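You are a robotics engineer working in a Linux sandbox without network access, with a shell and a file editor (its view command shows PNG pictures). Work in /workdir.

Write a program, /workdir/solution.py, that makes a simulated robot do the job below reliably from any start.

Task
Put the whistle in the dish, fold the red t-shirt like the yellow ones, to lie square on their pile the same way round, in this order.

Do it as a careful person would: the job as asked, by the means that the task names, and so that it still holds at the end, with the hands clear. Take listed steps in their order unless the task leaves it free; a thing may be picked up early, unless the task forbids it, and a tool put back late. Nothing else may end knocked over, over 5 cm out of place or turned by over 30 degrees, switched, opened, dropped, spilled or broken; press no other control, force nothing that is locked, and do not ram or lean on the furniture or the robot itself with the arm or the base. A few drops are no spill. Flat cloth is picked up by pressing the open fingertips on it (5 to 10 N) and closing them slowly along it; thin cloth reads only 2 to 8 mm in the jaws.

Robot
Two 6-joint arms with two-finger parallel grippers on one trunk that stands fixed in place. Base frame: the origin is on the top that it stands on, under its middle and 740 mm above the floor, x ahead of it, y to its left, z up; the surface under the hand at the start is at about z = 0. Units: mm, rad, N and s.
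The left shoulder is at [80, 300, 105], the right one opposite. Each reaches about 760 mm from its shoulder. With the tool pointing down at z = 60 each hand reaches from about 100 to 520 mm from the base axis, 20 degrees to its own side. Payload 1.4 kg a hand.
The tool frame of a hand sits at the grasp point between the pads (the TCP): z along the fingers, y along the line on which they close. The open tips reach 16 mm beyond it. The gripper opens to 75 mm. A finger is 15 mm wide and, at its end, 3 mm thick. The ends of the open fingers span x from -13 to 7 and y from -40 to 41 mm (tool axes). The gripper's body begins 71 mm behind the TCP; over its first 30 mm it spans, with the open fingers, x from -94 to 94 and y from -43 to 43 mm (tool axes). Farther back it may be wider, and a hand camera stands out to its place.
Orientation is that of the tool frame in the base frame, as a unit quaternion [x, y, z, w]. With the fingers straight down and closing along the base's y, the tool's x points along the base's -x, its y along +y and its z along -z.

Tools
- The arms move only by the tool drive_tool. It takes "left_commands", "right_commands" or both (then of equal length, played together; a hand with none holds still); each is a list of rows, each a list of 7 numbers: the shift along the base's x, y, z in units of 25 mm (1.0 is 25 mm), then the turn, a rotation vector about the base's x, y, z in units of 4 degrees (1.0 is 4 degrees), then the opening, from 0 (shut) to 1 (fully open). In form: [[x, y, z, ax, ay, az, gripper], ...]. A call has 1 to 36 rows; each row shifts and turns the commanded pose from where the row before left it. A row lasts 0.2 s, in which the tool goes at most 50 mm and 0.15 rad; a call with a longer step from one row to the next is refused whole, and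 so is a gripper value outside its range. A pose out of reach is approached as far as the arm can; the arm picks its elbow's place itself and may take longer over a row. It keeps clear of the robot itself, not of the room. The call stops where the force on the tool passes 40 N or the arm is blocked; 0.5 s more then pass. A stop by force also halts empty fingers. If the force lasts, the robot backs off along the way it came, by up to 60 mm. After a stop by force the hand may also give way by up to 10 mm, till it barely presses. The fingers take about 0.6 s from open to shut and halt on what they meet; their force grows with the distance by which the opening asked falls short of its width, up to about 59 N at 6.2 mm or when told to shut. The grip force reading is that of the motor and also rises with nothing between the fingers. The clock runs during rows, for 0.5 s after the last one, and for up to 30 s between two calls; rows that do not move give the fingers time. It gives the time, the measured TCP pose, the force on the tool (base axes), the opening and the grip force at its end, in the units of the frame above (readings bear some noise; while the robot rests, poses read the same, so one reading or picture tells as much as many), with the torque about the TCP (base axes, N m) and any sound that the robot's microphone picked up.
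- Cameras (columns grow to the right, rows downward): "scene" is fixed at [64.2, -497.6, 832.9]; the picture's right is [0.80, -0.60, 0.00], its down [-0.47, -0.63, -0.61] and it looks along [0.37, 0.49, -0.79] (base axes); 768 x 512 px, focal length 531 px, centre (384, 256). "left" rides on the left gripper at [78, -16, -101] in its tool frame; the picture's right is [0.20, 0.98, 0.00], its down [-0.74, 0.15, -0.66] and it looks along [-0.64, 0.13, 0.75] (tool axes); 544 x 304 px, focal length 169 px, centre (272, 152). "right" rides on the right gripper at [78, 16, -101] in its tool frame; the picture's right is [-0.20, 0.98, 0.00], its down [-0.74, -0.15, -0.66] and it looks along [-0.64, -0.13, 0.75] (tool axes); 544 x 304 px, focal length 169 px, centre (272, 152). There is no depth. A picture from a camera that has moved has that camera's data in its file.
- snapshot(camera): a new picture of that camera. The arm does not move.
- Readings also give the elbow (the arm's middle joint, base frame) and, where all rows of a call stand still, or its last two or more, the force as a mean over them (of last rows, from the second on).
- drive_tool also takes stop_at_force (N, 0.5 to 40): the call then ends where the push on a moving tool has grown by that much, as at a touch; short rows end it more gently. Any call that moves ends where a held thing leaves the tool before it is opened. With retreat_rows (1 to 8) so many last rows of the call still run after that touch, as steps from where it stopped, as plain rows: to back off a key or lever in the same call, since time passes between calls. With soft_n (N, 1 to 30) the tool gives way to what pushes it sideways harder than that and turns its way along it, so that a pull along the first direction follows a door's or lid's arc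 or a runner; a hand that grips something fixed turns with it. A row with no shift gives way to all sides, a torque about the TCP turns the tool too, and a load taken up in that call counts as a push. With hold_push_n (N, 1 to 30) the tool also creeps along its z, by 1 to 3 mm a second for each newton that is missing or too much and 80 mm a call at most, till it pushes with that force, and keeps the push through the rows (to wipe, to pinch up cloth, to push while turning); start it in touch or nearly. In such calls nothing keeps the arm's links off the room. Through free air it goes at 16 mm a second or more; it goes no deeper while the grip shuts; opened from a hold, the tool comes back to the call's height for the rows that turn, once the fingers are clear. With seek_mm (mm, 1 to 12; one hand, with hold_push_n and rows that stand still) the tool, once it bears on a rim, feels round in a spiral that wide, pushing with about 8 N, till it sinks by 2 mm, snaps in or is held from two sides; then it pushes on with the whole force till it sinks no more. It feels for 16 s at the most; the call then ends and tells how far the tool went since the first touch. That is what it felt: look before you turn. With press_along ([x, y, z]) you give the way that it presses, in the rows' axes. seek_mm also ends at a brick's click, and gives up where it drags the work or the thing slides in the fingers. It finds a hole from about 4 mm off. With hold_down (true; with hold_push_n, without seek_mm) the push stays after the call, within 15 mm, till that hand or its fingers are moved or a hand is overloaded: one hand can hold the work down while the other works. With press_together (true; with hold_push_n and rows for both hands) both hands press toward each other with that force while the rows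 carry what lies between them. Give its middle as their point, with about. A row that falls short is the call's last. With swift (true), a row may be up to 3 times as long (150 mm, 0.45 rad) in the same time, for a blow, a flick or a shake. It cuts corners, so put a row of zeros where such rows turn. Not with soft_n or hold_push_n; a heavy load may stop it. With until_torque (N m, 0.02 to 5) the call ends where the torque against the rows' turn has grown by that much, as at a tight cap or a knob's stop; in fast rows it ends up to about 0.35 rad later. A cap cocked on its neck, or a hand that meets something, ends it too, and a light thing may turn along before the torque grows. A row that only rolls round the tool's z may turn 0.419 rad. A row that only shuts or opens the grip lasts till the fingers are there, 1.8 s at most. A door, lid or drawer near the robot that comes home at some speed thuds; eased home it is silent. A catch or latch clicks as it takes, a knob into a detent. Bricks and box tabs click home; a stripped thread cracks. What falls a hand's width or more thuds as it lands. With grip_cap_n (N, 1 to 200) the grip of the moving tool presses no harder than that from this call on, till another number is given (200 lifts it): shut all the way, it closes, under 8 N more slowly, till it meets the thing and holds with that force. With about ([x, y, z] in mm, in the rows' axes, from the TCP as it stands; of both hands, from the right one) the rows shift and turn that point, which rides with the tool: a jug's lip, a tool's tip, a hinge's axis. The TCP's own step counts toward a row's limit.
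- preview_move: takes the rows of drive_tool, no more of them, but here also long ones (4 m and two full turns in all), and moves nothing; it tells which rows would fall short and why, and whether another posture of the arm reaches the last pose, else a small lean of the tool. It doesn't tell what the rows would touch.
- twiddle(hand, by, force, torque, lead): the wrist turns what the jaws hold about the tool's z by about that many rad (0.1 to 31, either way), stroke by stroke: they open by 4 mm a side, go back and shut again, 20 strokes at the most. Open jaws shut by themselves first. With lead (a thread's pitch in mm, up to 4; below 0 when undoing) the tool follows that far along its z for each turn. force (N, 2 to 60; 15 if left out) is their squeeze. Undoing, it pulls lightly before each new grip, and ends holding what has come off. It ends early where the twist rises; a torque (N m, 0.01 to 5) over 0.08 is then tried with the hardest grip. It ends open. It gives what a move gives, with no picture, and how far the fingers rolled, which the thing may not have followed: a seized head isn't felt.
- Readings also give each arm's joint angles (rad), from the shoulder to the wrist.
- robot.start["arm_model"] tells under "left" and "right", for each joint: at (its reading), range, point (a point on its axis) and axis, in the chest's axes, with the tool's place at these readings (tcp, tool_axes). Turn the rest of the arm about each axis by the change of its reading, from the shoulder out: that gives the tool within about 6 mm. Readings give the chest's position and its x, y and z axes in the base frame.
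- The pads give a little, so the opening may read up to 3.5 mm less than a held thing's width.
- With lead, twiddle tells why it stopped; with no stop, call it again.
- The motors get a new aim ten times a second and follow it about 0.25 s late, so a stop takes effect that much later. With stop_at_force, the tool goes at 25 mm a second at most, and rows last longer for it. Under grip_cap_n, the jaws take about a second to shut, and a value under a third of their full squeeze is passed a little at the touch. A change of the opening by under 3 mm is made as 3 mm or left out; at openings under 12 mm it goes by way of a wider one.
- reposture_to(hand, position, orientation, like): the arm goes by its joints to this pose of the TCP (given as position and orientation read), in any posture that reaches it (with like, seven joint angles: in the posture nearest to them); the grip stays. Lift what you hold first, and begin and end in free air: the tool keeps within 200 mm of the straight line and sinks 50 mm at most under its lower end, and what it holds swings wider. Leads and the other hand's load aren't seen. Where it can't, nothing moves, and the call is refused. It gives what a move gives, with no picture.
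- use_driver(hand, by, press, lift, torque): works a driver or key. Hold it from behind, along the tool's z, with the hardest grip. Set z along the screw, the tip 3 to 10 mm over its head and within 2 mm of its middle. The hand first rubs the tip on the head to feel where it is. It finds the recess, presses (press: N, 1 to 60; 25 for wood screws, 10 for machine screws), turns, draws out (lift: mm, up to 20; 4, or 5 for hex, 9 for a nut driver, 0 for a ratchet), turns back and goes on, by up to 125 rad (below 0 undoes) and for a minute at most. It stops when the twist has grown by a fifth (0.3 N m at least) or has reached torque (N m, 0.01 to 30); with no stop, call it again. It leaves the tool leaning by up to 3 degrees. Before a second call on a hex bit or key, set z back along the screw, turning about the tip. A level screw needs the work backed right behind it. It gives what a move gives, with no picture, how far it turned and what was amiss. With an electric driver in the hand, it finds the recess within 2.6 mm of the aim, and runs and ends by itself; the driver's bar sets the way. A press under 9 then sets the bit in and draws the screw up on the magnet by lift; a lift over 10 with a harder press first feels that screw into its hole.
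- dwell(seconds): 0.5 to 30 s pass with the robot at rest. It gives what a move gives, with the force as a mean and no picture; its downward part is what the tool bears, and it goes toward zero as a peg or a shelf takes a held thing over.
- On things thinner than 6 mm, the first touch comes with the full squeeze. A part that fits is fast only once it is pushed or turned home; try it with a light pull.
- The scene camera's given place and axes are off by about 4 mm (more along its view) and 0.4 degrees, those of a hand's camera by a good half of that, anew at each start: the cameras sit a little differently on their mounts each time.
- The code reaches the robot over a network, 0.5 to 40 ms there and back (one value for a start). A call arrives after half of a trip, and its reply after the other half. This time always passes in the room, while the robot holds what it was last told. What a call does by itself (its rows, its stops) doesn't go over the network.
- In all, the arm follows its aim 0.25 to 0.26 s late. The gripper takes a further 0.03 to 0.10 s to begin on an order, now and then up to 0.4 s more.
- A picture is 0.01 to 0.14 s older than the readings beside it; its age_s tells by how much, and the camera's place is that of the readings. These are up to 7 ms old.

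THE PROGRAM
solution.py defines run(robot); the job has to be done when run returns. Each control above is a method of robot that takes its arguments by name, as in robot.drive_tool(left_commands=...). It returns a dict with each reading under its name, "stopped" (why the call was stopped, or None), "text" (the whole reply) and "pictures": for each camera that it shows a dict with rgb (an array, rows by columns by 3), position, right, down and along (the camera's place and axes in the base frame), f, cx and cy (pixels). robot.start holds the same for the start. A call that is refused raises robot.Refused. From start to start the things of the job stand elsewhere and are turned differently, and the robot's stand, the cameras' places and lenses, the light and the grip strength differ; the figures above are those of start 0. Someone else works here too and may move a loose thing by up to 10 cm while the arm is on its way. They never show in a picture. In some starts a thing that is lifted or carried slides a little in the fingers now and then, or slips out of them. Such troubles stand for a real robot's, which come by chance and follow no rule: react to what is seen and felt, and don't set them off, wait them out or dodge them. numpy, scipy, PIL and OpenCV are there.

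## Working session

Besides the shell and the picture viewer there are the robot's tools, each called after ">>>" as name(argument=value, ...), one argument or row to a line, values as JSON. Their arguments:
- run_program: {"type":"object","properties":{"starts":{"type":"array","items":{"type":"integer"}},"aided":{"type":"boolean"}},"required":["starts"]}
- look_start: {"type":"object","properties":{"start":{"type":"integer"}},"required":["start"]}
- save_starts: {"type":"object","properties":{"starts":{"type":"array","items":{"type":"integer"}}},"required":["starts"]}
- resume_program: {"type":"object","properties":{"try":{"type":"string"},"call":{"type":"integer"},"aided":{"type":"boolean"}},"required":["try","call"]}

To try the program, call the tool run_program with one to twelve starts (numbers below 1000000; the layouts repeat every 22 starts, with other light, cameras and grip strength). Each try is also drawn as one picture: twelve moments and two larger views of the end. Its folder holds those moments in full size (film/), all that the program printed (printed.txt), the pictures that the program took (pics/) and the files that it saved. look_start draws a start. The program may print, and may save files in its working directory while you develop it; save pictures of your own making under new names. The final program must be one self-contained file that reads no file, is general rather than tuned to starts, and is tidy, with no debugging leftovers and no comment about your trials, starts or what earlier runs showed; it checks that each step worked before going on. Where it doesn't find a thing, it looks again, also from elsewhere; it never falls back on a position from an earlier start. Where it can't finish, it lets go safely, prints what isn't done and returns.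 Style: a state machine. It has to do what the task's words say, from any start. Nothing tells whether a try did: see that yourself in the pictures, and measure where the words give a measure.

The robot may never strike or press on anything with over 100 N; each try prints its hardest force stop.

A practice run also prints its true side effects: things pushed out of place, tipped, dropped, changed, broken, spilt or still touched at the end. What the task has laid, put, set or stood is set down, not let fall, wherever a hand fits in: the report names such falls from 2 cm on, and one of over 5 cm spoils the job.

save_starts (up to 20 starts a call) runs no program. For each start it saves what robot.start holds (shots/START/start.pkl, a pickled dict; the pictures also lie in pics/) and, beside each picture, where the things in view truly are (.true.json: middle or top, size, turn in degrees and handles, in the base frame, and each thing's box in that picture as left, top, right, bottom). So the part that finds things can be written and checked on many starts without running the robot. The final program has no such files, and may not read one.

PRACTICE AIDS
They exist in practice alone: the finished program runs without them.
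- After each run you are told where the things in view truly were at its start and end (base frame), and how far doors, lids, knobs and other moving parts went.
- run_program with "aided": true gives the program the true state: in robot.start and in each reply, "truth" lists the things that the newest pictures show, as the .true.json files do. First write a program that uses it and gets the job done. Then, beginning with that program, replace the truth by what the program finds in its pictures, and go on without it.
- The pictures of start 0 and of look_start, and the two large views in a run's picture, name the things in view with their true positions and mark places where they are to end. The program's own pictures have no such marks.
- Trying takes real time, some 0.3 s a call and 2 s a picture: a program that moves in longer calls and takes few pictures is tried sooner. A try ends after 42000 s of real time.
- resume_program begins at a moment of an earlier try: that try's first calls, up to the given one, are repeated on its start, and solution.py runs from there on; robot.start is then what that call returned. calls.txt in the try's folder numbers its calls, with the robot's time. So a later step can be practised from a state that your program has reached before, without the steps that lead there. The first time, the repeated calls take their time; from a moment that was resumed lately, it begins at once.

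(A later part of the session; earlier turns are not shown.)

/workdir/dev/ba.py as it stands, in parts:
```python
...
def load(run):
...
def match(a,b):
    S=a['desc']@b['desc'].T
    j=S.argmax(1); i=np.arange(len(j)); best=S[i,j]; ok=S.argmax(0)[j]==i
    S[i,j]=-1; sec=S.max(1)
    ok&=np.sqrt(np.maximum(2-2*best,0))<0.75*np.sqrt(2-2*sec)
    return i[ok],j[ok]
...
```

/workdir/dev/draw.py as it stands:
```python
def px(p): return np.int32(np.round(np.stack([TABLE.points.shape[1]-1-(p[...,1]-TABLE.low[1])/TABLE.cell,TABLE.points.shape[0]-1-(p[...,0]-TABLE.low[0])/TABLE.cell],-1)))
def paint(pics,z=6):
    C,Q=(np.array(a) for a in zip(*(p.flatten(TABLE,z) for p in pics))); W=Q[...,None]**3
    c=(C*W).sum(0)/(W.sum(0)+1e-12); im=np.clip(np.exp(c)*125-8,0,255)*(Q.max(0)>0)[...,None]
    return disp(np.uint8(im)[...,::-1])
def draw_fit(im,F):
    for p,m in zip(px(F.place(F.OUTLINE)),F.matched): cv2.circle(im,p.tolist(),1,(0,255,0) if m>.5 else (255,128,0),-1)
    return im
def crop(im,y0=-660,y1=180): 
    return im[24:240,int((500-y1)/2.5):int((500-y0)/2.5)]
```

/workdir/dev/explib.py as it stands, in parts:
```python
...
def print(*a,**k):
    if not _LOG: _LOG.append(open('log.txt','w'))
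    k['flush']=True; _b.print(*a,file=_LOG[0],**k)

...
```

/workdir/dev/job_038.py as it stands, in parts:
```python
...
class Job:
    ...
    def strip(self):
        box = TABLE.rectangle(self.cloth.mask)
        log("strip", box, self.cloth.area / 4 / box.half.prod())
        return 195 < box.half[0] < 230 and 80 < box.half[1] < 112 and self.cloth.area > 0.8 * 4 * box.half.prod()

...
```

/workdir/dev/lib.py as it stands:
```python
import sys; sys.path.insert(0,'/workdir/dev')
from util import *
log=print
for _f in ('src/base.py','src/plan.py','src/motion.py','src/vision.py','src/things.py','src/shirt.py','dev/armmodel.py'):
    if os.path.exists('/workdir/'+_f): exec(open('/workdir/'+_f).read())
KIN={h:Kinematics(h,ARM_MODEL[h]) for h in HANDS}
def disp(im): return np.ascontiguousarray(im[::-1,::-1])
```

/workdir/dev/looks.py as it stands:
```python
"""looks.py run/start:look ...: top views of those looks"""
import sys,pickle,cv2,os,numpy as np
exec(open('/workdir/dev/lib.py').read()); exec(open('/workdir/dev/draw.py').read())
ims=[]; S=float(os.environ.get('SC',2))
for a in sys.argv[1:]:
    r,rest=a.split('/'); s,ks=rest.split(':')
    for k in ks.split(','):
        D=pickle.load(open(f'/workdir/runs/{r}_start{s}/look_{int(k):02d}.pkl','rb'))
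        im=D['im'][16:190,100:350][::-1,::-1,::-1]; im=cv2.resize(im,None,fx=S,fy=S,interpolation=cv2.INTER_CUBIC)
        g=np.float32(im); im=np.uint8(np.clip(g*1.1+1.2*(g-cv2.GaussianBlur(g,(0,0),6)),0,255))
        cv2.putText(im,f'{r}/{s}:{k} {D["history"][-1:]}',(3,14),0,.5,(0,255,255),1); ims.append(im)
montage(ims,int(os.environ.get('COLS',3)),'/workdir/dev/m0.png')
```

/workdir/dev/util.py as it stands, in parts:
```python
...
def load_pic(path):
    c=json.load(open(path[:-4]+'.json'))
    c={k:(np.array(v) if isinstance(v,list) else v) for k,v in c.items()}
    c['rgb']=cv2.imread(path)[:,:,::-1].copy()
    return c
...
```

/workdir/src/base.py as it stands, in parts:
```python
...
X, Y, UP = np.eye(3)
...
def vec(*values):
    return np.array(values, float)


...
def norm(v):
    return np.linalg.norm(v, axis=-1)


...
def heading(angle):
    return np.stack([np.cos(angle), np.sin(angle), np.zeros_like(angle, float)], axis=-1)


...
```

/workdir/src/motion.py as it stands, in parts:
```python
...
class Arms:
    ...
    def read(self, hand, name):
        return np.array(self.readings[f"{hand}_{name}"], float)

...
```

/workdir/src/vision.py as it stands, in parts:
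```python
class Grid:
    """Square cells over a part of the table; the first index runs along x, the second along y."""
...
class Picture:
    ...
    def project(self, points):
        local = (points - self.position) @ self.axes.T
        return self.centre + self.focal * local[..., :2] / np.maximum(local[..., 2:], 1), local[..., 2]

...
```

View /workdir/dev/m0.png

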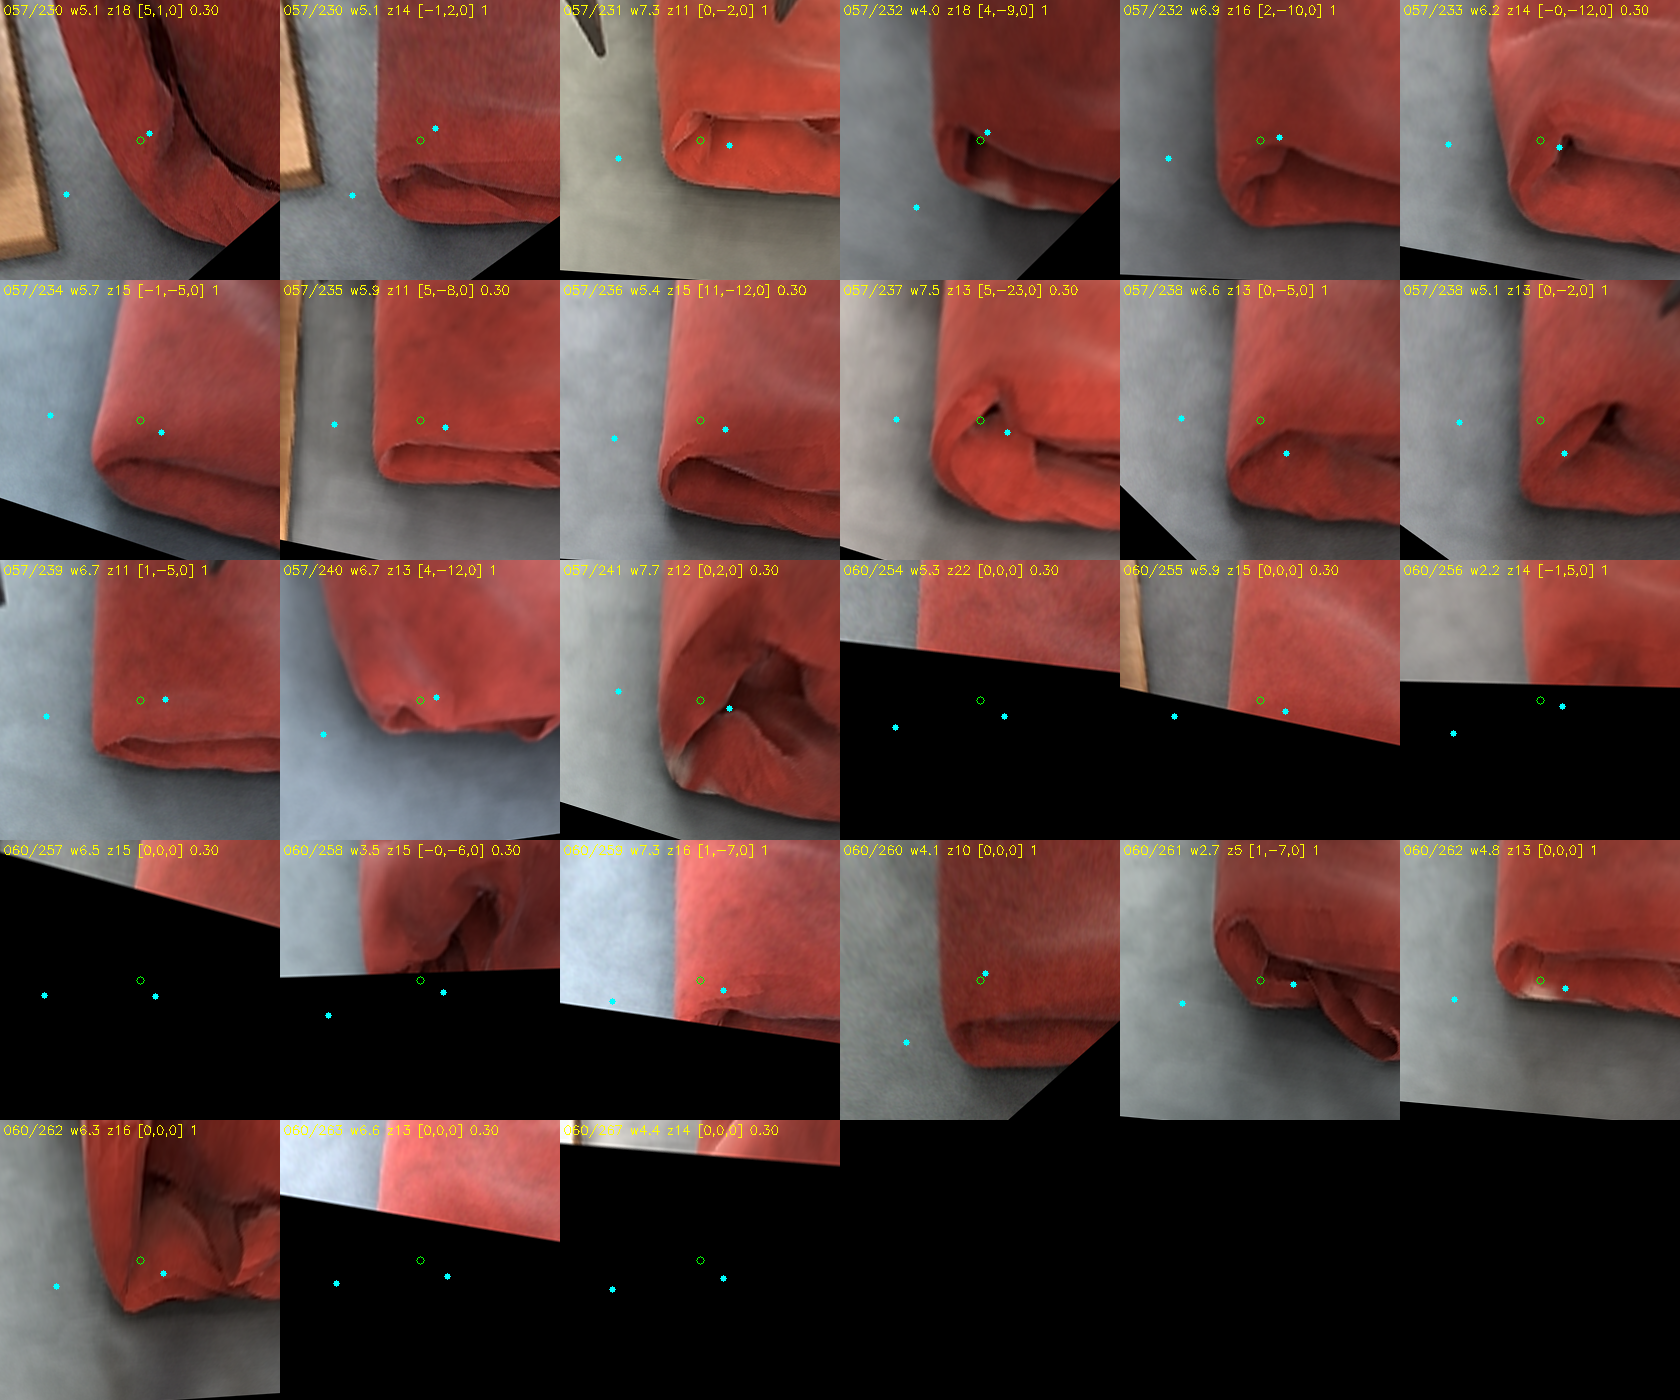

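```bash
cd /workdir; SC=1.5 COLS=8 python3 dev/bite.py 057,060 left; cp dev/m0.png /tmp/a.png; SC=1.5 COLS=8 python3 dev/bite.py 059 right; python3 -c "
import cv2,numpy as np
a=cv2.imread('/tmp/a.png');b=cv2.imread('/workdir/dev/m0.png');cv2.imwrite('/workdir/dev/m0.png',np.vstack([a,b]))"
```

```text
(no output)
```

View /workdir/dev/m0.png

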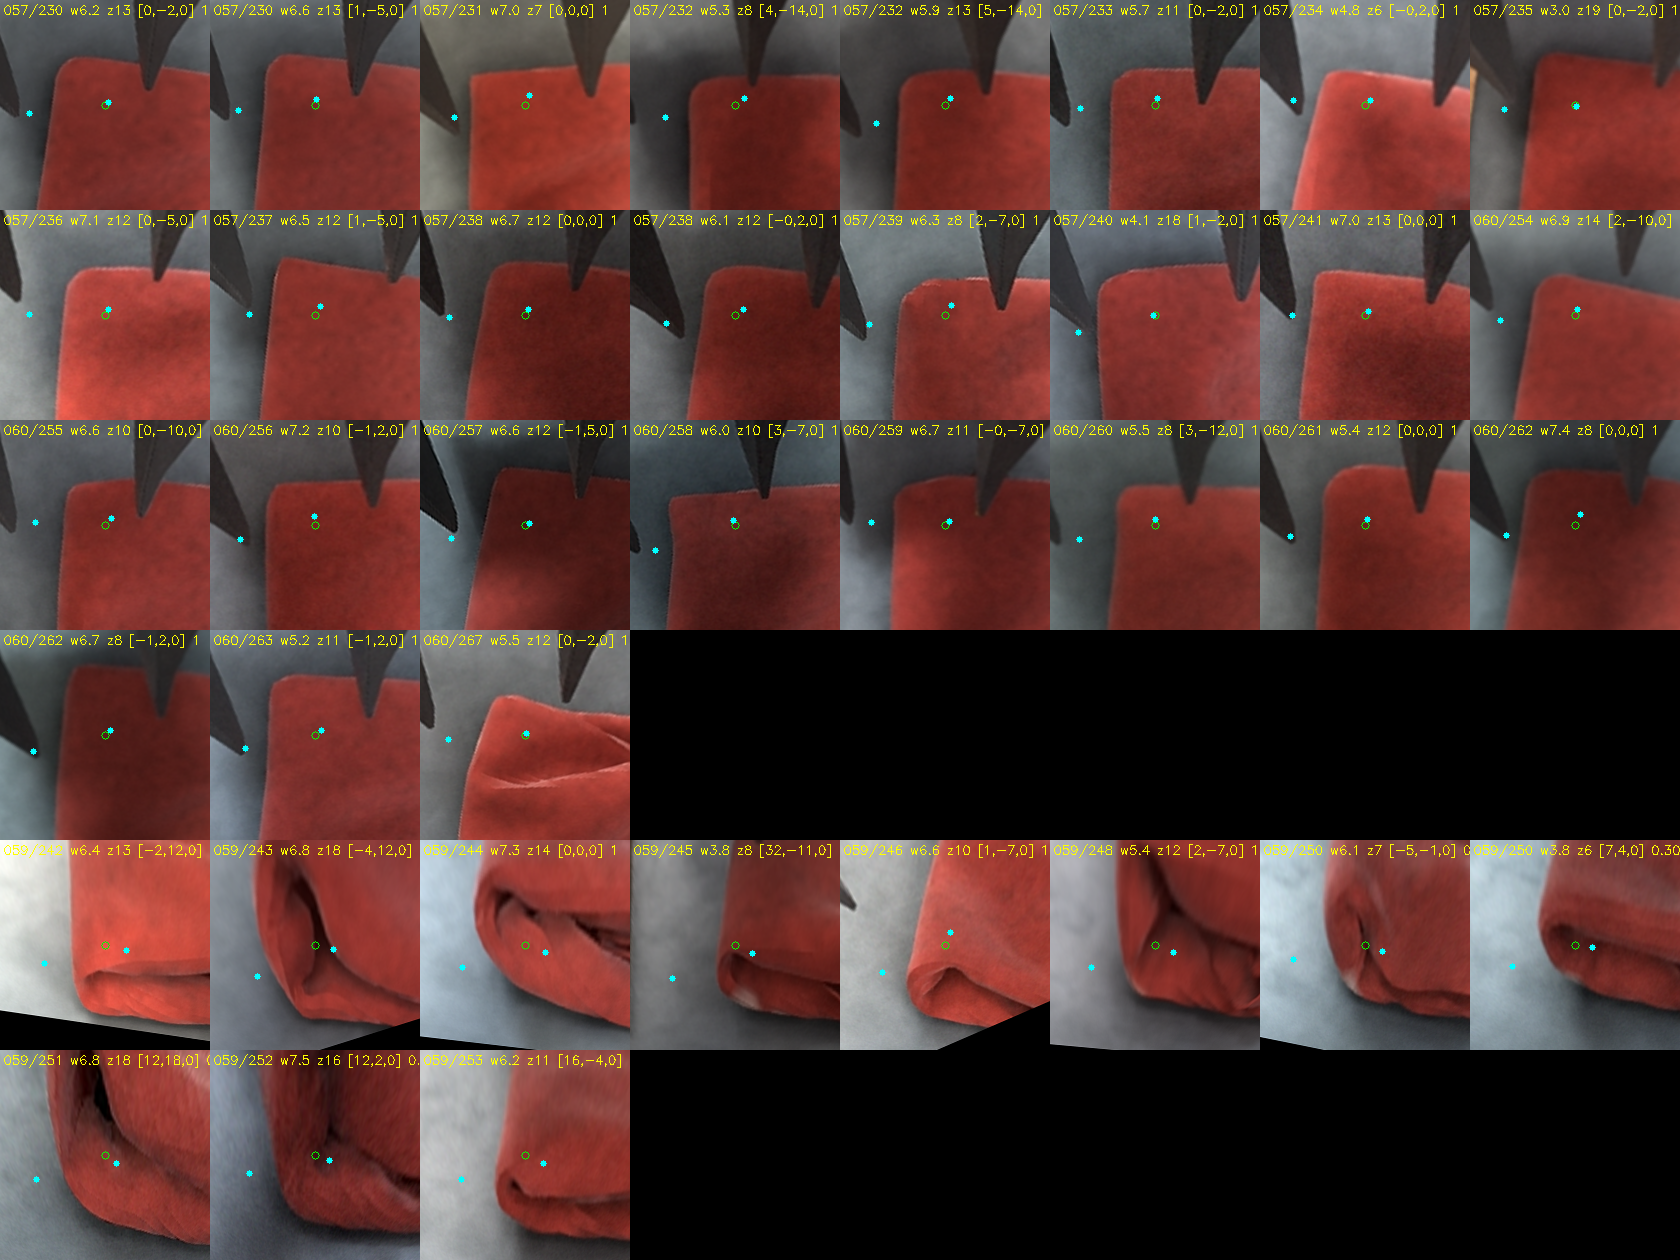

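```bash
cd /workdir; cat > dev/splay.py <<'E'
exec(open('/workdir/dev/lib.py').read())
import re
A=[]; Z=10
def bite(d,F,pre,h):
    seg=pre.split('rehearse')[-1]; k=int(re.findall(r'snap (\d+) '+h,seg)[0]); c=load_pic(F[k-1])
    rows=[l for l in pre.split('\n') if re.match(r'\[\d+\] w',l)][-2:]
    P=[(vec(*eval(p)),float(w)) for l in rows for p,w in re.findall(r'\| '+h[0]+r' (\[.*?\]) F\[.*?\] w([\d.]+)',l)]
    st=json.load(open(f'{d}/state_{k:03d}.json')); A=Rotation.from_quat(st[h+'_orientation']).as_matrix()
    m=P[1][0]+16*A[:,2]; inner=P[0][0]+16*A[:,2]-P[0][1]/2*A[:,1]
    g=Grid((-70,-70),(70,70),1); Q=g.points+m*vec(1,1,0); uv,z=project(c,Q+Z*UP)
    C=np.log(cv2.remap(np.float32(c['rgb']),np.float32(uv-.5),None,cv2.INTER_LINEAR)+8); red=(C[...,0]-C[...,1]>.45)&(C[...,0]-2*C[...,1]+C[...,2]>.35)
    R=Q[red]; s=side*(1 if h=='left' else -1)
    lane=R[np.abs((R-inner)@side)<8]; e=(lane@along).max(); lane=R[np.abs(R@along-e+28)<6]; o=(lane@s).max()
    return e-inner@along,e-m@along,o-m@s,m[2],np.degrees(np.arcsin(A[:,1]@side))
for d in [d for r in sys.argv[1].split(',') for d in sorted(glob.glob(f'/workdir/runs/{r}_start*'))]:
    T=open(d+'/log.txt').read(); parts=T.split('STATE stack'); F=[f for f in sorted(glob.glob(d+'/pics/*.png')) if '/000_' not in f]
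    for i,part in enumerate(parts[1:]):
        if 'ON PILE' not in part.split('STATE inspect')[0]: continue
        part=part.split('STATE inspect')[0]; L=part.split('\n')
        get=lambda t:[(np.array(eval(a),float),np.array(eval(b),float)) for a,b in re.findall(r'own_corners:(\[\[.*?\]\]) neck:(\[.*?\])',t)]
        S=get(parts[i])[-1:]+get(part)
        bx=[float(v) for v in re.findall(r'squared <(.*?),(.*?) (.*?)d (.*?)x(.*?)>',parts[i])[-1]]
        yaw=np.radians(bx[2]); side=heading(yaw-np.pi/2); along=heading(yaw)
        rt=re.findall(r'route (\[\[.*?\]\]) (\S+) <(.*?),(.*?) (.*?)d',part)[-1]; py=np.radians(float(rt[4])); left=heading(py+np.pi/2); P=np.array(eval(rt[0]))
        hem=np.argsort(S[0][0]@along)[:2]
        sp=[(n-c[hem].mean(0))@a for (c,n),a in zip(S,[side]+[left]*3)]
        k=[i for i,l in enumerate(L) if l.startswith('PEEK')]; w=[float(v) for v in re.findall(r'\] w([\d.]+) g',L[k[0]-1])]
        pre=part.split('\nstack ')[0]
        row=sp+[sp[3]-sp[0]]+w+[*bite(d,F,pre,'left'),*bite(d,F,pre,'right'),norm(P[0]-P[1]),bx[4]]
        print(d[-12:],hem,'splay %4.0f %4.0f %4.0f %4.0f gain %4.0f | w %.1f %.1f | L in %3.0f end %3.0f side %3.0f z %2.0f a %3.0f | R in %3.0f end %3.0f side %3.0f z %2.0f a %3.0f | span %3.0f width %3.0f'%tuple(row))
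        A.append([int(d[-12:-9])]+row)
A=np.array(A); np.set_printoptions(linewidth=200,suppress=True)
for r in sorted(set(A[:,0])): print(r,A[A[:,0]==r,1:].mean(0).round(),'\n    ',A[A[:,0]==r,1:].std(0).round())
np.save('/tmp/splay.npy',A)
E
python3 dev/splay.py 057,059,060
```

```text
057_start230 [1 0] splay    7   31   48   41 gain   34 | w 6.2 5.1 | L in  36 end  34 side  30 z 13 a -13 | R in  29 end  25 side  34 z 18 a -37 | span 121 width 183
057_start230 [0 1] splay   10   37   24   25 gain   16 | w 6.6 5.1 | L in  34 end  33 side  32 z 13 a -10 | R in  28 end  21 side  42 z 14 a -39 | span 122 width 176
057_start231 [0 1] splay   10   16   15   12 gain    2 | w 7.0 7.3 | L in  39 end  36 side  23 z  7 a -15 | R in  33 end  18 side  24 z 11 a  -7 | span 119 width 164
057_start232 [1 0] splay  -22   27   24   22 gain   45 | w 5.3 4.0 | L in  37 end  31 side  20 z  8 a  -8 | R in  26 end  22 side  25 z 18 a -37 | span 121 width 175
057_start232 [0 1] splay    0   27   26   22 gain   22 | w 5.9 6.9 | L in  34 end  30 side  23 z 13 a -18 | R in  31 end  21 side  43 z 16 a -11 | span 123 width 181
057_start233 [0 1] splay  -19  -33  -25  -26 gain   -7 | w 5.7 6.2 | L in  30 end  28 side  23 z 11 a  -9 | R in  29 end  19 side  46 z 14 a  -1 | span 120 width 180
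057_start234 [0 1] splay  -24   -3    7    5 gain   30 | w 4.8 5.7 | L in  33 end  30 side  21 z  6 a -14 | R in  31 end  19 side  42 z 15 a  -6 | span 119 width 180
057_start235 [0 1] splay   19   -7   -4   -6 gain  -25 | w 3.0 5.9 | L in  30 end  29 side  33 z 19 a  -9 | R in  36 end  23 side  32 z 11 a  -6 | span 121 width 171
057_start236 [0 1] splay   -3   17   22   15 gain   18 | w 7.1 5.4 | L in  28 end  26 side  31 z 12 a  -7 | R in  30 end  17 side  49 z 15 a  -8 | span 121 width 185
057_start237 [0 1] splay    4   -3    2   -9 gain  -13 | w 6.5 7.5 | L in  32 end  29 side  35 z 12 a -12 | R in  37 end  22 side  46 z 13 a  -0 | span 122 width 169
057_start238 [0 1] splay    6   -0    1   -3 gain   -9 | w 6.7 6.6 | L in  30 end  28 side  35 z 12 a -10 | R in  29 end  14 side  46 z 13 a  13 | span 120 width 179
057_start238 [0 1] splay   12  -16  -22  -24 gain  -35 | w 6.1 5.1 | L in  26 end  21 side  33 z 12 a -12 | R in  22 end   9 side  44 z 13 a  14 | span 121 width 173
057_start239 [0 1] splay   -7  -26  -12  -24 gain  -17 | w 6.3 6.7 | L in  32 end  28 side  23 z  8 a -15 | R in  36 end  23 side  34 z 11 a -11 | span 121 width 165
057_start240 [0 1] splay  -15  -16  -37  -45 gain  -30 | w 4.1 6.7 | L in  37 end  37 side  30 z 18 a  -9 | R in  40 end  32 side  15 z 13 a -15 | span 118 width 191
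057_start241 [0 1] splay    3    5    8   -0 gain   -3 | w 7.0 7.7 | L in  37 end  35 side  27 z 13 a -11 | R in  35 end  20 side  46 z 12 a  -0 | span 120 width 184
059_start242 [0 1] splay  -15   -5  -13  -19 gain   -4 | w 6.4 6.4 | L in  37 end  35 side  30 z 19 a -10 | R in  36 end  21 side  47 z 13 a -10 | span 121 width 188
059_start243 [1 0] splay   -9   20   12   11 gain   20 | w 6.9 6.8 | L in  31 end  30 side  37 z 12 a  -9 | R in  45 end  33 side  51 z 18 a  -9 | span 121 width 186
059_start244 [0 1] splay  -45  -22  -43  -64 gain  -18 | w 5.9 7.3 | L in  32 end  30 side  38 z 17 a  -9 | R in  41 end  28 side  32 z 14 a -12 | span 120 width 191
059_start245 [1 0] splay  -12   17   25   22 gain   35 | w 6.5 3.8 | L in  37 end  33 side  36 z 18 a -10 | R in  22 end  11 side  44 z  8 a -20 | span 123 width 191
059_start246 [1 0] splay   -9  -21   10    9 gain   18 | w 7.0 6.6 | L in  23 end  24 side  35 z 18 a -43 | R in  21 end  19 side  50 z 10 a -36 | span 116 width 179
059_start248 [1 0] splay    7  -14  -12  -12 gain  -19 | w 6.5 5.4 | L in  34 end  33 side  23 z 11 a -15 | R in  36 end  24 side  37 z 12 a -17 | span 118 width 169
059_start250 [0 1] splay   26   17   24   24 gain   -1 | w 6.9 6.1 | L in  41 end  40 side  26 z 14 a -14 | R in  38 end  26 side  35 z  7 a -18 | span 122 width 186
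059_start251 [1 0] splay   -9   30   34   32 gain   41 | w 5.4 6.8 | L in  31 end  31 side  28 z 17 a -15 | R in  37 end  30 side  46 z 18 a  -9 | span 121 width 185
059_start252 [0 1] splay   19   25   27   27 gain    8 | w 6.1 7.5 | L in  33 end  34 side  36 z 12 a -12 | R in  37 end  27 side  47 z 16 a  -9 | span 120 width 179
059_start253 [1 0] splay    3   29   58   56 gain   52 | w 5.5 6.2 | L in  32 end  31 side  36 z 12 a -17 | R in  30 end  17 side  51 z 11 a -18 | span 121 width 186
060_start254 [0 1] splay  -11   15    9    8 gain   19 | w 6.9 5.3 | L in  29 end  28 side  25 z 14 a -13 | R in  39 end  26 side  35 z 23 a  -9 | span 123 width 178
060_start255 [1 0] splay   22   39   50   50 gain   28 | w 6.6 5.9 | L in  31 end  27 side  30 z 10 a -10 | R in  22 end   9 side  36 z 13 a  10 | span 122 width 172
060_start256 [1 0] splay   18   36   62   57 gain   39 | w 7.2 2.2 | L in  32 end  32 side  29 z 10 a -12 | R in  13 end   3 side  30 z 12 a -12 | span 123 width 177
060_start257 [0 1] splay  -10   15   46   46 gain   56 | w 6.6 6.5 | L in  28 end  25 side  37 z 12 a -16 | R in  17 end   9 side  44 z 15 a  -7 | span 118 width 189
060_start258 [1 0] splay   33   51   68   66 gain   33 | w 6.0 3.5 | L in  42 end  43 side  21 z 10 a -16 | R in  36 end  24 side  23 z 16 a  -9 | span 123 width 172
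060_start259 [1 0] splay    1  -22  -30  -31 gain  -32 | w 6.7 7.3 | L in  36 end  33 side  32 z 11 a  -2 | R in  26 end  15 side  46 z 14 a  13 | span 119 width 174
060_start260 [0 1] splay   16   23   43   31 gain   15 | w 5.5 4.1 | L in  24 end  24 side  25 z  8 a -12 | R in  22 end  19 side  44 z 10 a -36 | span 124 width 176
060_start261 [1 0] splay   31   53   72   72 gain   41 | w 5.4 2.7 | L in  28 end  27 side  39 z 12 a -15 | R in  35 end  18 side  13 z  5 a -13 | span 118 width 179
060_start262 [1 0] splay    0    6    9   10 gain   10 | w 7.4 4.8 | L in  37 end  33 side  36 z  8 a -17 | R in  34 end  21 side  10 z 13 a  -9 | span 120 width 172
060_start263 [1 0] splay   11  -17  -10  -11 gain  -22 | w 5.2 6.6 | L in  34 end  30 side  39 z 11 a -14 | R in  34 end  21 side  46 z 12 a  -5 | span 119 width 175
060_start267 [0 1] splay   10   36   60   59 gain   49 | w 5.5 4.4 | L in  29 end  29 side  25 z 12 a -10 | R in  24 end  11 side  53 z 12 a -14 | span 120 width 180
57.0 [ -1.   4.   5.   1.   2.   6.   6.  33.  30.  28.  12. -11.  31.  20.  38.  14. -10. 121. 177.] 
     [13. 21. 22. 22. 24.  1.  1.  4.  4.  5.  4.  3.  5.  5. 10.  2. 16.  1.  7.]
59.0 [ -5.   8.  12.   9.  13.   6.   6.  33.  32.  33.  15. -15.  34.  24.  44.  13. -16. 120. 184.] 
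     [19. 20. 27. 32. 23.  1.  1.  5.  4.  5.  3. 10.  7.  6.  7.  4.  8.  2.  6.]
60.0 [ 11.  21.  35.  32.  21.   6.   5.  32.  30.  31.  11. -13.  27.  16.  34.  13.  -8. 121. 177.] 
     [14. 24. 33. 32. 27.  1.  2.  5.  5.  6.  2.  4.  8.  7. 13.  4. 12.  2.  5.]
```

```bash
cd /workdir; cat > /tmp/reg.py <<'E'
import numpy as np, itertools
A=np.load('/tmp/splay.npy'); B=np.load('/tmp/skew.npy')
names='run s0 s1 s2 s3 gain wl wr Lin Lend Lside Lz La Rin Rend Rside Rz Ra span width'.split()+'run2 Nbox Ngrip gripline cdz mdz hlat Nhands Nhang Nend elat edx yaw x'.split()
D=dict(zip(names,np.hstack([A,B]).T))
D['dend']=D['Lend']-D['Rend']; D['din']=D['Lin']-D['Rin']; D['dw']=D['wl']-D['wr']; D['lay']=D['s3']-D['s1']; D['Nrel']=D['Nend']-D['elat']; D['Hrel']=D['Nrel']-D['s2']; D['dside']=D['Lside']-D['Rside']
X='s0 wl wr dw Lin Lend Lside Lz La Rin Rend Rside Rz Ra dend din dside gripline yaw x width edx'.split()
for y in ('s3','s1','lay','Nhands','Nrel','Hrel'):
    print(y,'mean %.0f std %.0f'%(D[y].mean(),D[y].std()),' '.join('%s %.2f'%(k,np.corrcoef(D[k],D[y])[0,1]) for k in X if abs(np.corrcoef(D[k],D[y])[0,1])>.3))
    for n in (2,3,4):
        R=[]
        for c in itertools.combinations(X,n):
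            M=np.c_[np.array([D[k] for k in c]).T,np.ones(len(A))]; H=M@np.linalg.pinv(M); r=(D[y]-H@D[y])/(1-np.diag(H)); R.append((r.std(),c,np.linalg.pinv(M)@D[y]))
        for r in sorted(R,key=lambda r:r[0])[:2]: print('   %.1f'%r[0],r[1],r[2].round(2))
E
python3 /tmp/reg.py
```

```text
s3 mean 13 std 32 s0 0.58 wr -0.57 dw 0.55 Rin -0.37 Rend -0.33 dend 0.38 din 0.37 x 0.33
   23.9 ('s0', 'wr') [ 0.83 -9.82 67.97]
   24.3 ('s0', 'dw') [0.86 7.95 8.46]
   23.6 ('s0', 'wr', 'Rside') [  0.84 -11.67   0.61  55.29]
   23.6 ('s0', 'wr', 'width') [   1.07   -9.36    1.21 -151.81]
   22.4 ('s0', 'wr', 'Lz', 'width') [   1.16   -8.08   -2.71    1.96 -260.94]
   22.8 ('s0', 'Lz', 'gripline', 'width') [   1.52   -3.15   -1.11    2.46 -395.54]
s1 mean 10 std 23 s0 0.50 wr -0.54 dw 0.51 edx -0.30
   18.7 ('s0', 'wr') [ 0.5  -6.88 49.22]
   18.9 ('s0', 'dw') [0.53 5.53 7.5 ]
   17.8 ('s0', 'wr', 'Rz') [ 0.66 -7.43  2.22 22.62]
   18.0 ('s0', 'gripline', 'width') [   1.     -0.95    1.38 -241.95]
   16.4 ('s0', 'wr', 'Rz', 'width') [   0.92   -7.04    2.47    1.19 -196.43]
   16.7 ('s0', 'dw', 'Rz', 'width') [   0.94    5.58    2.34    1.24 -245.68]
lay mean 2 std 15 s0 0.46 wr -0.39 dw 0.38 La -0.50 Rin -0.54 Rend -0.49 Rz -0.30 dend 0.38 din 0.40 yaw -0.32
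   12.2 ('s0', 'La') [  0.38  -1.16 -13.28]
   12.2 ('s0', 'Rin') [ 0.34 -1.01 33.04]
   11.1 ('s0', 'La', 'Rend') [ 0.29 -1.19 -0.92  4.77]
   11.2 ('La', 'dend', 'x') [ -1.4    1.02   0.17 -70.81]
   10.7 ('s0', 'La', 'Rend', 'x') [  0.25  -1.23  -0.88   0.1  -22.42]
   10.7 ('s0', 'Lz', 'La', 'Rend') [ 0.28 -0.62 -1.23 -0.85 10.42]
Nhands mean 24 std 16 s0 0.50 wr -0.50 dw 0.42 Lin 0.31 Rside -0.53 dside 0.46 x 0.34
   12.6 ('s0', 'Rside') [ 0.41 -0.66 49.39]
   13.3 ('s0', 'dside') [ 0.42  0.52 28.26]
   12.1 ('wr', 'Rin', 'Ra') [-9.36  0.86  0.5  57.43]
   12.2 ('wr', 'Rside', 'Ra') [-5.61 -0.54  0.46 83.01]
   11.2 ('wr', 'Ra', 'gripline', 'yaw') [ -8.38   0.47   0.85   1.38 -38.2 ]
   11.3 ('wr', 'Rend', 'Rz', 'Ra') [-9.92  1.24 -1.35  0.74 83.37]
Nrel mean 12 std 20 s0 0.76 wr -0.56 dw 0.51 Rin -0.35 Rend -0.40 Rz -0.47 dend 0.45 din 0.36 x 0.37
   12.0 ('s0', 'wr') [ 0.76 -4.94 39.08]
   12.4 ('s0', 'dw') [0.79 3.64 9.23]
   11.2 ('s0', 'wr', 'La') [ 0.74 -5.12 -0.71 30.98]
   11.8 ('s0', 'wr', 'Rz') [ 0.69 -4.68 -1.05 51.61]
   11.1 ('s0', 'dw', 'Rz', 'x') [  0.53   2.67  -2.31   0.27 -28.2 ]
   11.2 ('s0', 'wr', 'Rz', 'x') [ 0.54 -3.31 -2.15  0.25 -4.47]
Hrel mean -4 std 22 Ra 0.41 gripline 0.33
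   20.5 ('Rz', 'Ra') [-1.87  0.7  28.21]
   20.8 ('Ra', 'gripline') [0.6  0.62 5.03]
   20.0 ('s0', 'Rz', 'Ra') [-0.34 -2.51  0.74 37.63]
   20.1 ('Rend', 'Rz', 'Ra') [ 1.15 -2.72  0.86 18.35]
   19.4 ('s0', 'Rz', 'Ra', 'width') [ -0.54  -2.7    0.68  -0.96 211.65]
   19.6 ('s0', 'Rend', 'Rz', 'Ra') [-0.3   1.08 -3.22  0.89 27.29]
```

```bash
cd /workdir; python3 - <<'E'
import glob,re,collections
C=collections.Counter()
for f in sorted(glob.glob('runs/060*/log.txt')):
    st=None; L=open(f).read().split('\n')
    for i,l in enumerate(L):
        if l.startswith('STATE'): st=l.split()[1]
        if l.startswith('  higher'):
            nxt=[x for x in L[i:i+6] if x.startswith(('  rehearse','  aim'))][0].split()[0]; C[(st,nxt,l.strip())]+=1
for k,v in sorted(C.items()): print(k,v)
E
for s in 254 257 259 260; do echo == $s; awk '/STATE pick_whistle/{n++} n>=1&&n<=2{print} /STATE place_whistle/{exit}' runs/060_start$s/log.txt | grep -v snap | cut -c1-110 | grep -E "close|TROUBLE|whistle <|w[0-9.]+ g[1-9]"; done; cat dev/wh*.py 2>/dev/null | head -30; ls dev
```

```text
('drag_out', 'aim', 'higher [right] [0.30]') 3
('drag_out', 'aim', 'higher [right] [1]') 4
('fold_in_half', 'aim', 'higher [right] [1,0.30]') 7
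('fold_in_half', 'aim', 'higher [right] [1,1]') 4
('fold_in_half', 'rehearse', 'higher [right] [1,0.30]') 4
('fold_in_half', 'rehearse', 'higher [right] [1,1]') 6
('fold_second_side', 'aim', 'higher [right] [1,1]') 11
('lay', 'aim', 'higher [left,right] [1,1]') 2
('lay', 'aim', 'higher [left] [1,1]') 5
('lay', 'aim', 'higher [right] [1,0.30]') 1
('lay', 'aim', 'higher [right] [1,1]') 4
('stack', 'aim', 'higher [right] [1,0.30]') 7
('stack', 'aim', 'higher [right] [1,1]') 2
('stack', 'rehearse', 'higher [left] [1,1]') 1
('stack', 'rehearse', 'higher [right] [1,0.30]') 4
== 254
close <526,133 -72d 49x26> <526,134 -72d 53x25>
[21] w30 t21.0 | l [525, 134, 16] F[-1, 0, -1] w0.0 g18 
TROUBLE the whistle is not in the jaws @
whistle <479,42 -87d 58x26> dish <515,258 0d 102x72>
close <479,42 -87d 58x26> <483,46 -63d 54x25>
close <483,46 -63d 54x25> <484,46 -63d 54x25>
[37] w54 t41.9 | l [486, 46, 16] F[0, 0, 0] w17.7 g17 
[38] w56 t43.0 | l [482, 47, 41] F[-3, 1, -1] w17.7 g16 
== 257
close <513,167 -72d 52x22> <514,167 -72d 53x24>
[22] w31 t21.1 | l [516, 153, 23] F[-2, 0, 0] w0.0 g20 
TROUBLE the whistle is not in the jaws @
whistle <470,95 -70d 53x25> dish <528,300 -90d 102x72>
close <470,95 -70d 53x25> <472,95 -68d 52x23>
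[36] w52 t39.3 | l [473, 81, 24] F[1, 0, 1] w17.6 g20 
[37] w53 t40.2 | l [472, 82, 60] F[-5, 2, -2] w17.6 g20 
== 259
close <532,151 63d 53x27> <533,154 67d 58x22>
[21] w29 t19.7 | l [530, 153, 22] F[0, 0, 0] w0.0 g19 
TROUBLE the whistle is not in the jaws @
whistle <467,166 70d 55x27> dish <521,256 -90d 100x70>
close <467,166 70d 55x27> <464,164 76d 54x22>
[35] w52 t37.2 | l [466, 161, 18] F[2, 0, 1] w17.6 g16 
[36] w55 t38.6 | l [462, 163, 40] F[-2, 1, 0] w17.6 g16 
== 260
close <510,158 -63d 51x23> <510,159 -63d 52x24>
[22] w30 t21.2 | l [521, 152, 18] F[-2, -1, 0] w0.0 g19 
TROUBLE the whistle is not in the jaws @
whistle <474,124 -49d 49x23> dish <488,277 83d 104x73>
close <474,124 -49d 49x23> <474,124 -55d 51x23>
[35] w52 t39.3 | l [483, 121, 21] F[2, -1, 1] w17.5 g16 
[36] w54 t40.3 | l [484, 122, 60] F[0, 0, 0] w17.5 g16 
armmodel.py
ba.py
ba2.py
ba3.py
balls.pkl
bite.py
brief.sh
chain.py
coll.py
costmap.py
costmap2.py
cover.py
draw.py
drg.py
ed.py
exp2.py
exp3.py
exp4.py
exp5.py
exp5lib.py
exp6.py
exp7.py
exp7lib.py
exp8.py
exp9.py
explib.py
firsts.py
fit2.py
fit3.py
fitcaps.py
full.py
gaps.py
gaps2.py
grips.py
halfs.py
hang.py
hov.py
hov2.py
job_038.py
job_039.py
late.py
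lib.py
lk.py
looks.py
m0.png
m1.png
m3.sh
mk.sh
mock.py
montage.py
off.py
old
over.py
overlay.py
peeks.py
picno.py
piles.py
pk.py
pv.py
rel.py
replay.py
res.py
res.sh
rlean.py
sec2.py
secd.py
see.sh
show.py
side.py
skew.py
smooth.py
snaps.py
splay.py
stackpics.py
stk.py
stk2.py
story.py
t_fit.py
t_reg.py
tops.py
trace.py
tru.py
tsize.py
unreg.py
util.py
views.py
views2.py
views3.py
views4.py
widths.py
wset.py
wtest.py
yel.py
z.png
```

```bash
cd /workdir; SC=1.6 COLS=4 python3 dev/looks.py 060/273:6,7,11,12,14,15,16,21,23,24 060/267:9,10,20,21,22,23; grep -E "^lay |^option|front" runs/060_start273/log.txt | cut -c1-150
```

```text
pile <247,98 -6d 211x177> front 527 
option ends [[397,-246],[321,-659]] inf
option ends [[475,-226],[329,-641]] inf
option ends [[300,-258],[329,-632]] 1.07
lay 445 {left:[128,-75,14] right:[128,-521,14]} {left:[542,-75,382] right:[542,-521,382]}
option side [[162,-91],[383,-365]] 0.15
lay 370 {left:[128,-76,14] right:[128,-446,14]} {left:[557,-76,397] right:[557,-446,397]}
option first side [[379,-121],[290,-463]] 0.87
lay 355 {left:[115,-99,54] right:[148,-454,14]} {left:[535,-99,450] right:[535,-454,392]}
option ends [[350,-221],[334,-637]] 1.02
lay 474 {left:[128,-75,14] right:[128,-549,14]} {left:[542,-75,382] right:[542,-549,382]}
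option side [[138,-93],[312,-396]] 0.18
lay 370 {left:[128,-76,14] right:[128,-446,14]} {left:[557,-76,397] right:[557,-446,397]}
option side [[375,-137],[279,-464]] 0.35
lay 370 {left:[128,-76,14] right:[128,-446,14]} {left:[562,-76,402] right:[562,-446,402]}
option diagonal [[140,-82],[387,-380]] 0.35
lay 474 {left:[128,-76,14] right:[128,-551,14]} {left:[507,-76,347] right:[507,-551,347]}
option side [[143,-107],[358,-318]] 0.24
lay 371 {left:[128,-76,14] right:[128,-447,14]} {left:[557,-76,397] right:[557,-447,397]}
option first side [[316,-82],[285,-435]] 0.11
lay 354 {left:[115,-99,54] right:[148,-454,14]} {left:[535,-99,450] right:[535,-454,392]}
option side [[354,-137],[264,-474]] 0.33
lay 371 {left:[128,-76,14] right:[128,-448,14]} {left:[562,-76,402] right:[562,-448,402]}
option side [[362,-121],[217,-449]] 0.19
lay 383 {left:[128,-76,14] right:[128,-460,14]} {left:[562,-76,402] right:[562,-460,402]}
option ends [[399,-251],[344,-649]] 2.14
lay 469 {left:[128,-75,14] right:[128,-544,14]} {left:[542,-75,382] right:[542,-544,382]}
option side [[125,-97],[357,-332]] 0.23
lay 372 {left:[128,-76,14] right:[128,-448,14]} {left:[557,-76,397] right:[557,-448,397]}
option diagonal [[113,-81],[422,-375]] 0.39
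lay 469 {left:[128,-76,14] right:[128,-545,14]} {left:[507,-76,347] right:[507,-545,347]}
option side [[127,-95],[376,-311]] 0.38
lay 374 {left:[128,-76,14] right:[128,-451,14]} {left:[557,-76,397] right:[557,-451,397]}
option first side [[298,-85],[282,-439]] 0.10
lay 356 {left:[115,-99,54] right:[148,-455,14]} {left:[535,-99,450] right:[535,-455,392]}
option side [[337,-114],[292,-472]] 0.18
lay 382 {left:[128,-75,14] right:[128,-457,14]} {left:[562,-75,402] right:[562,-457,402]}
option first side [[369,-108],[270,-453]] 0.63
lay 358 {left:[115,-102,54] right:[148,-460,14]} {left:[532,-102,450] right:[532,-460,392]}
```

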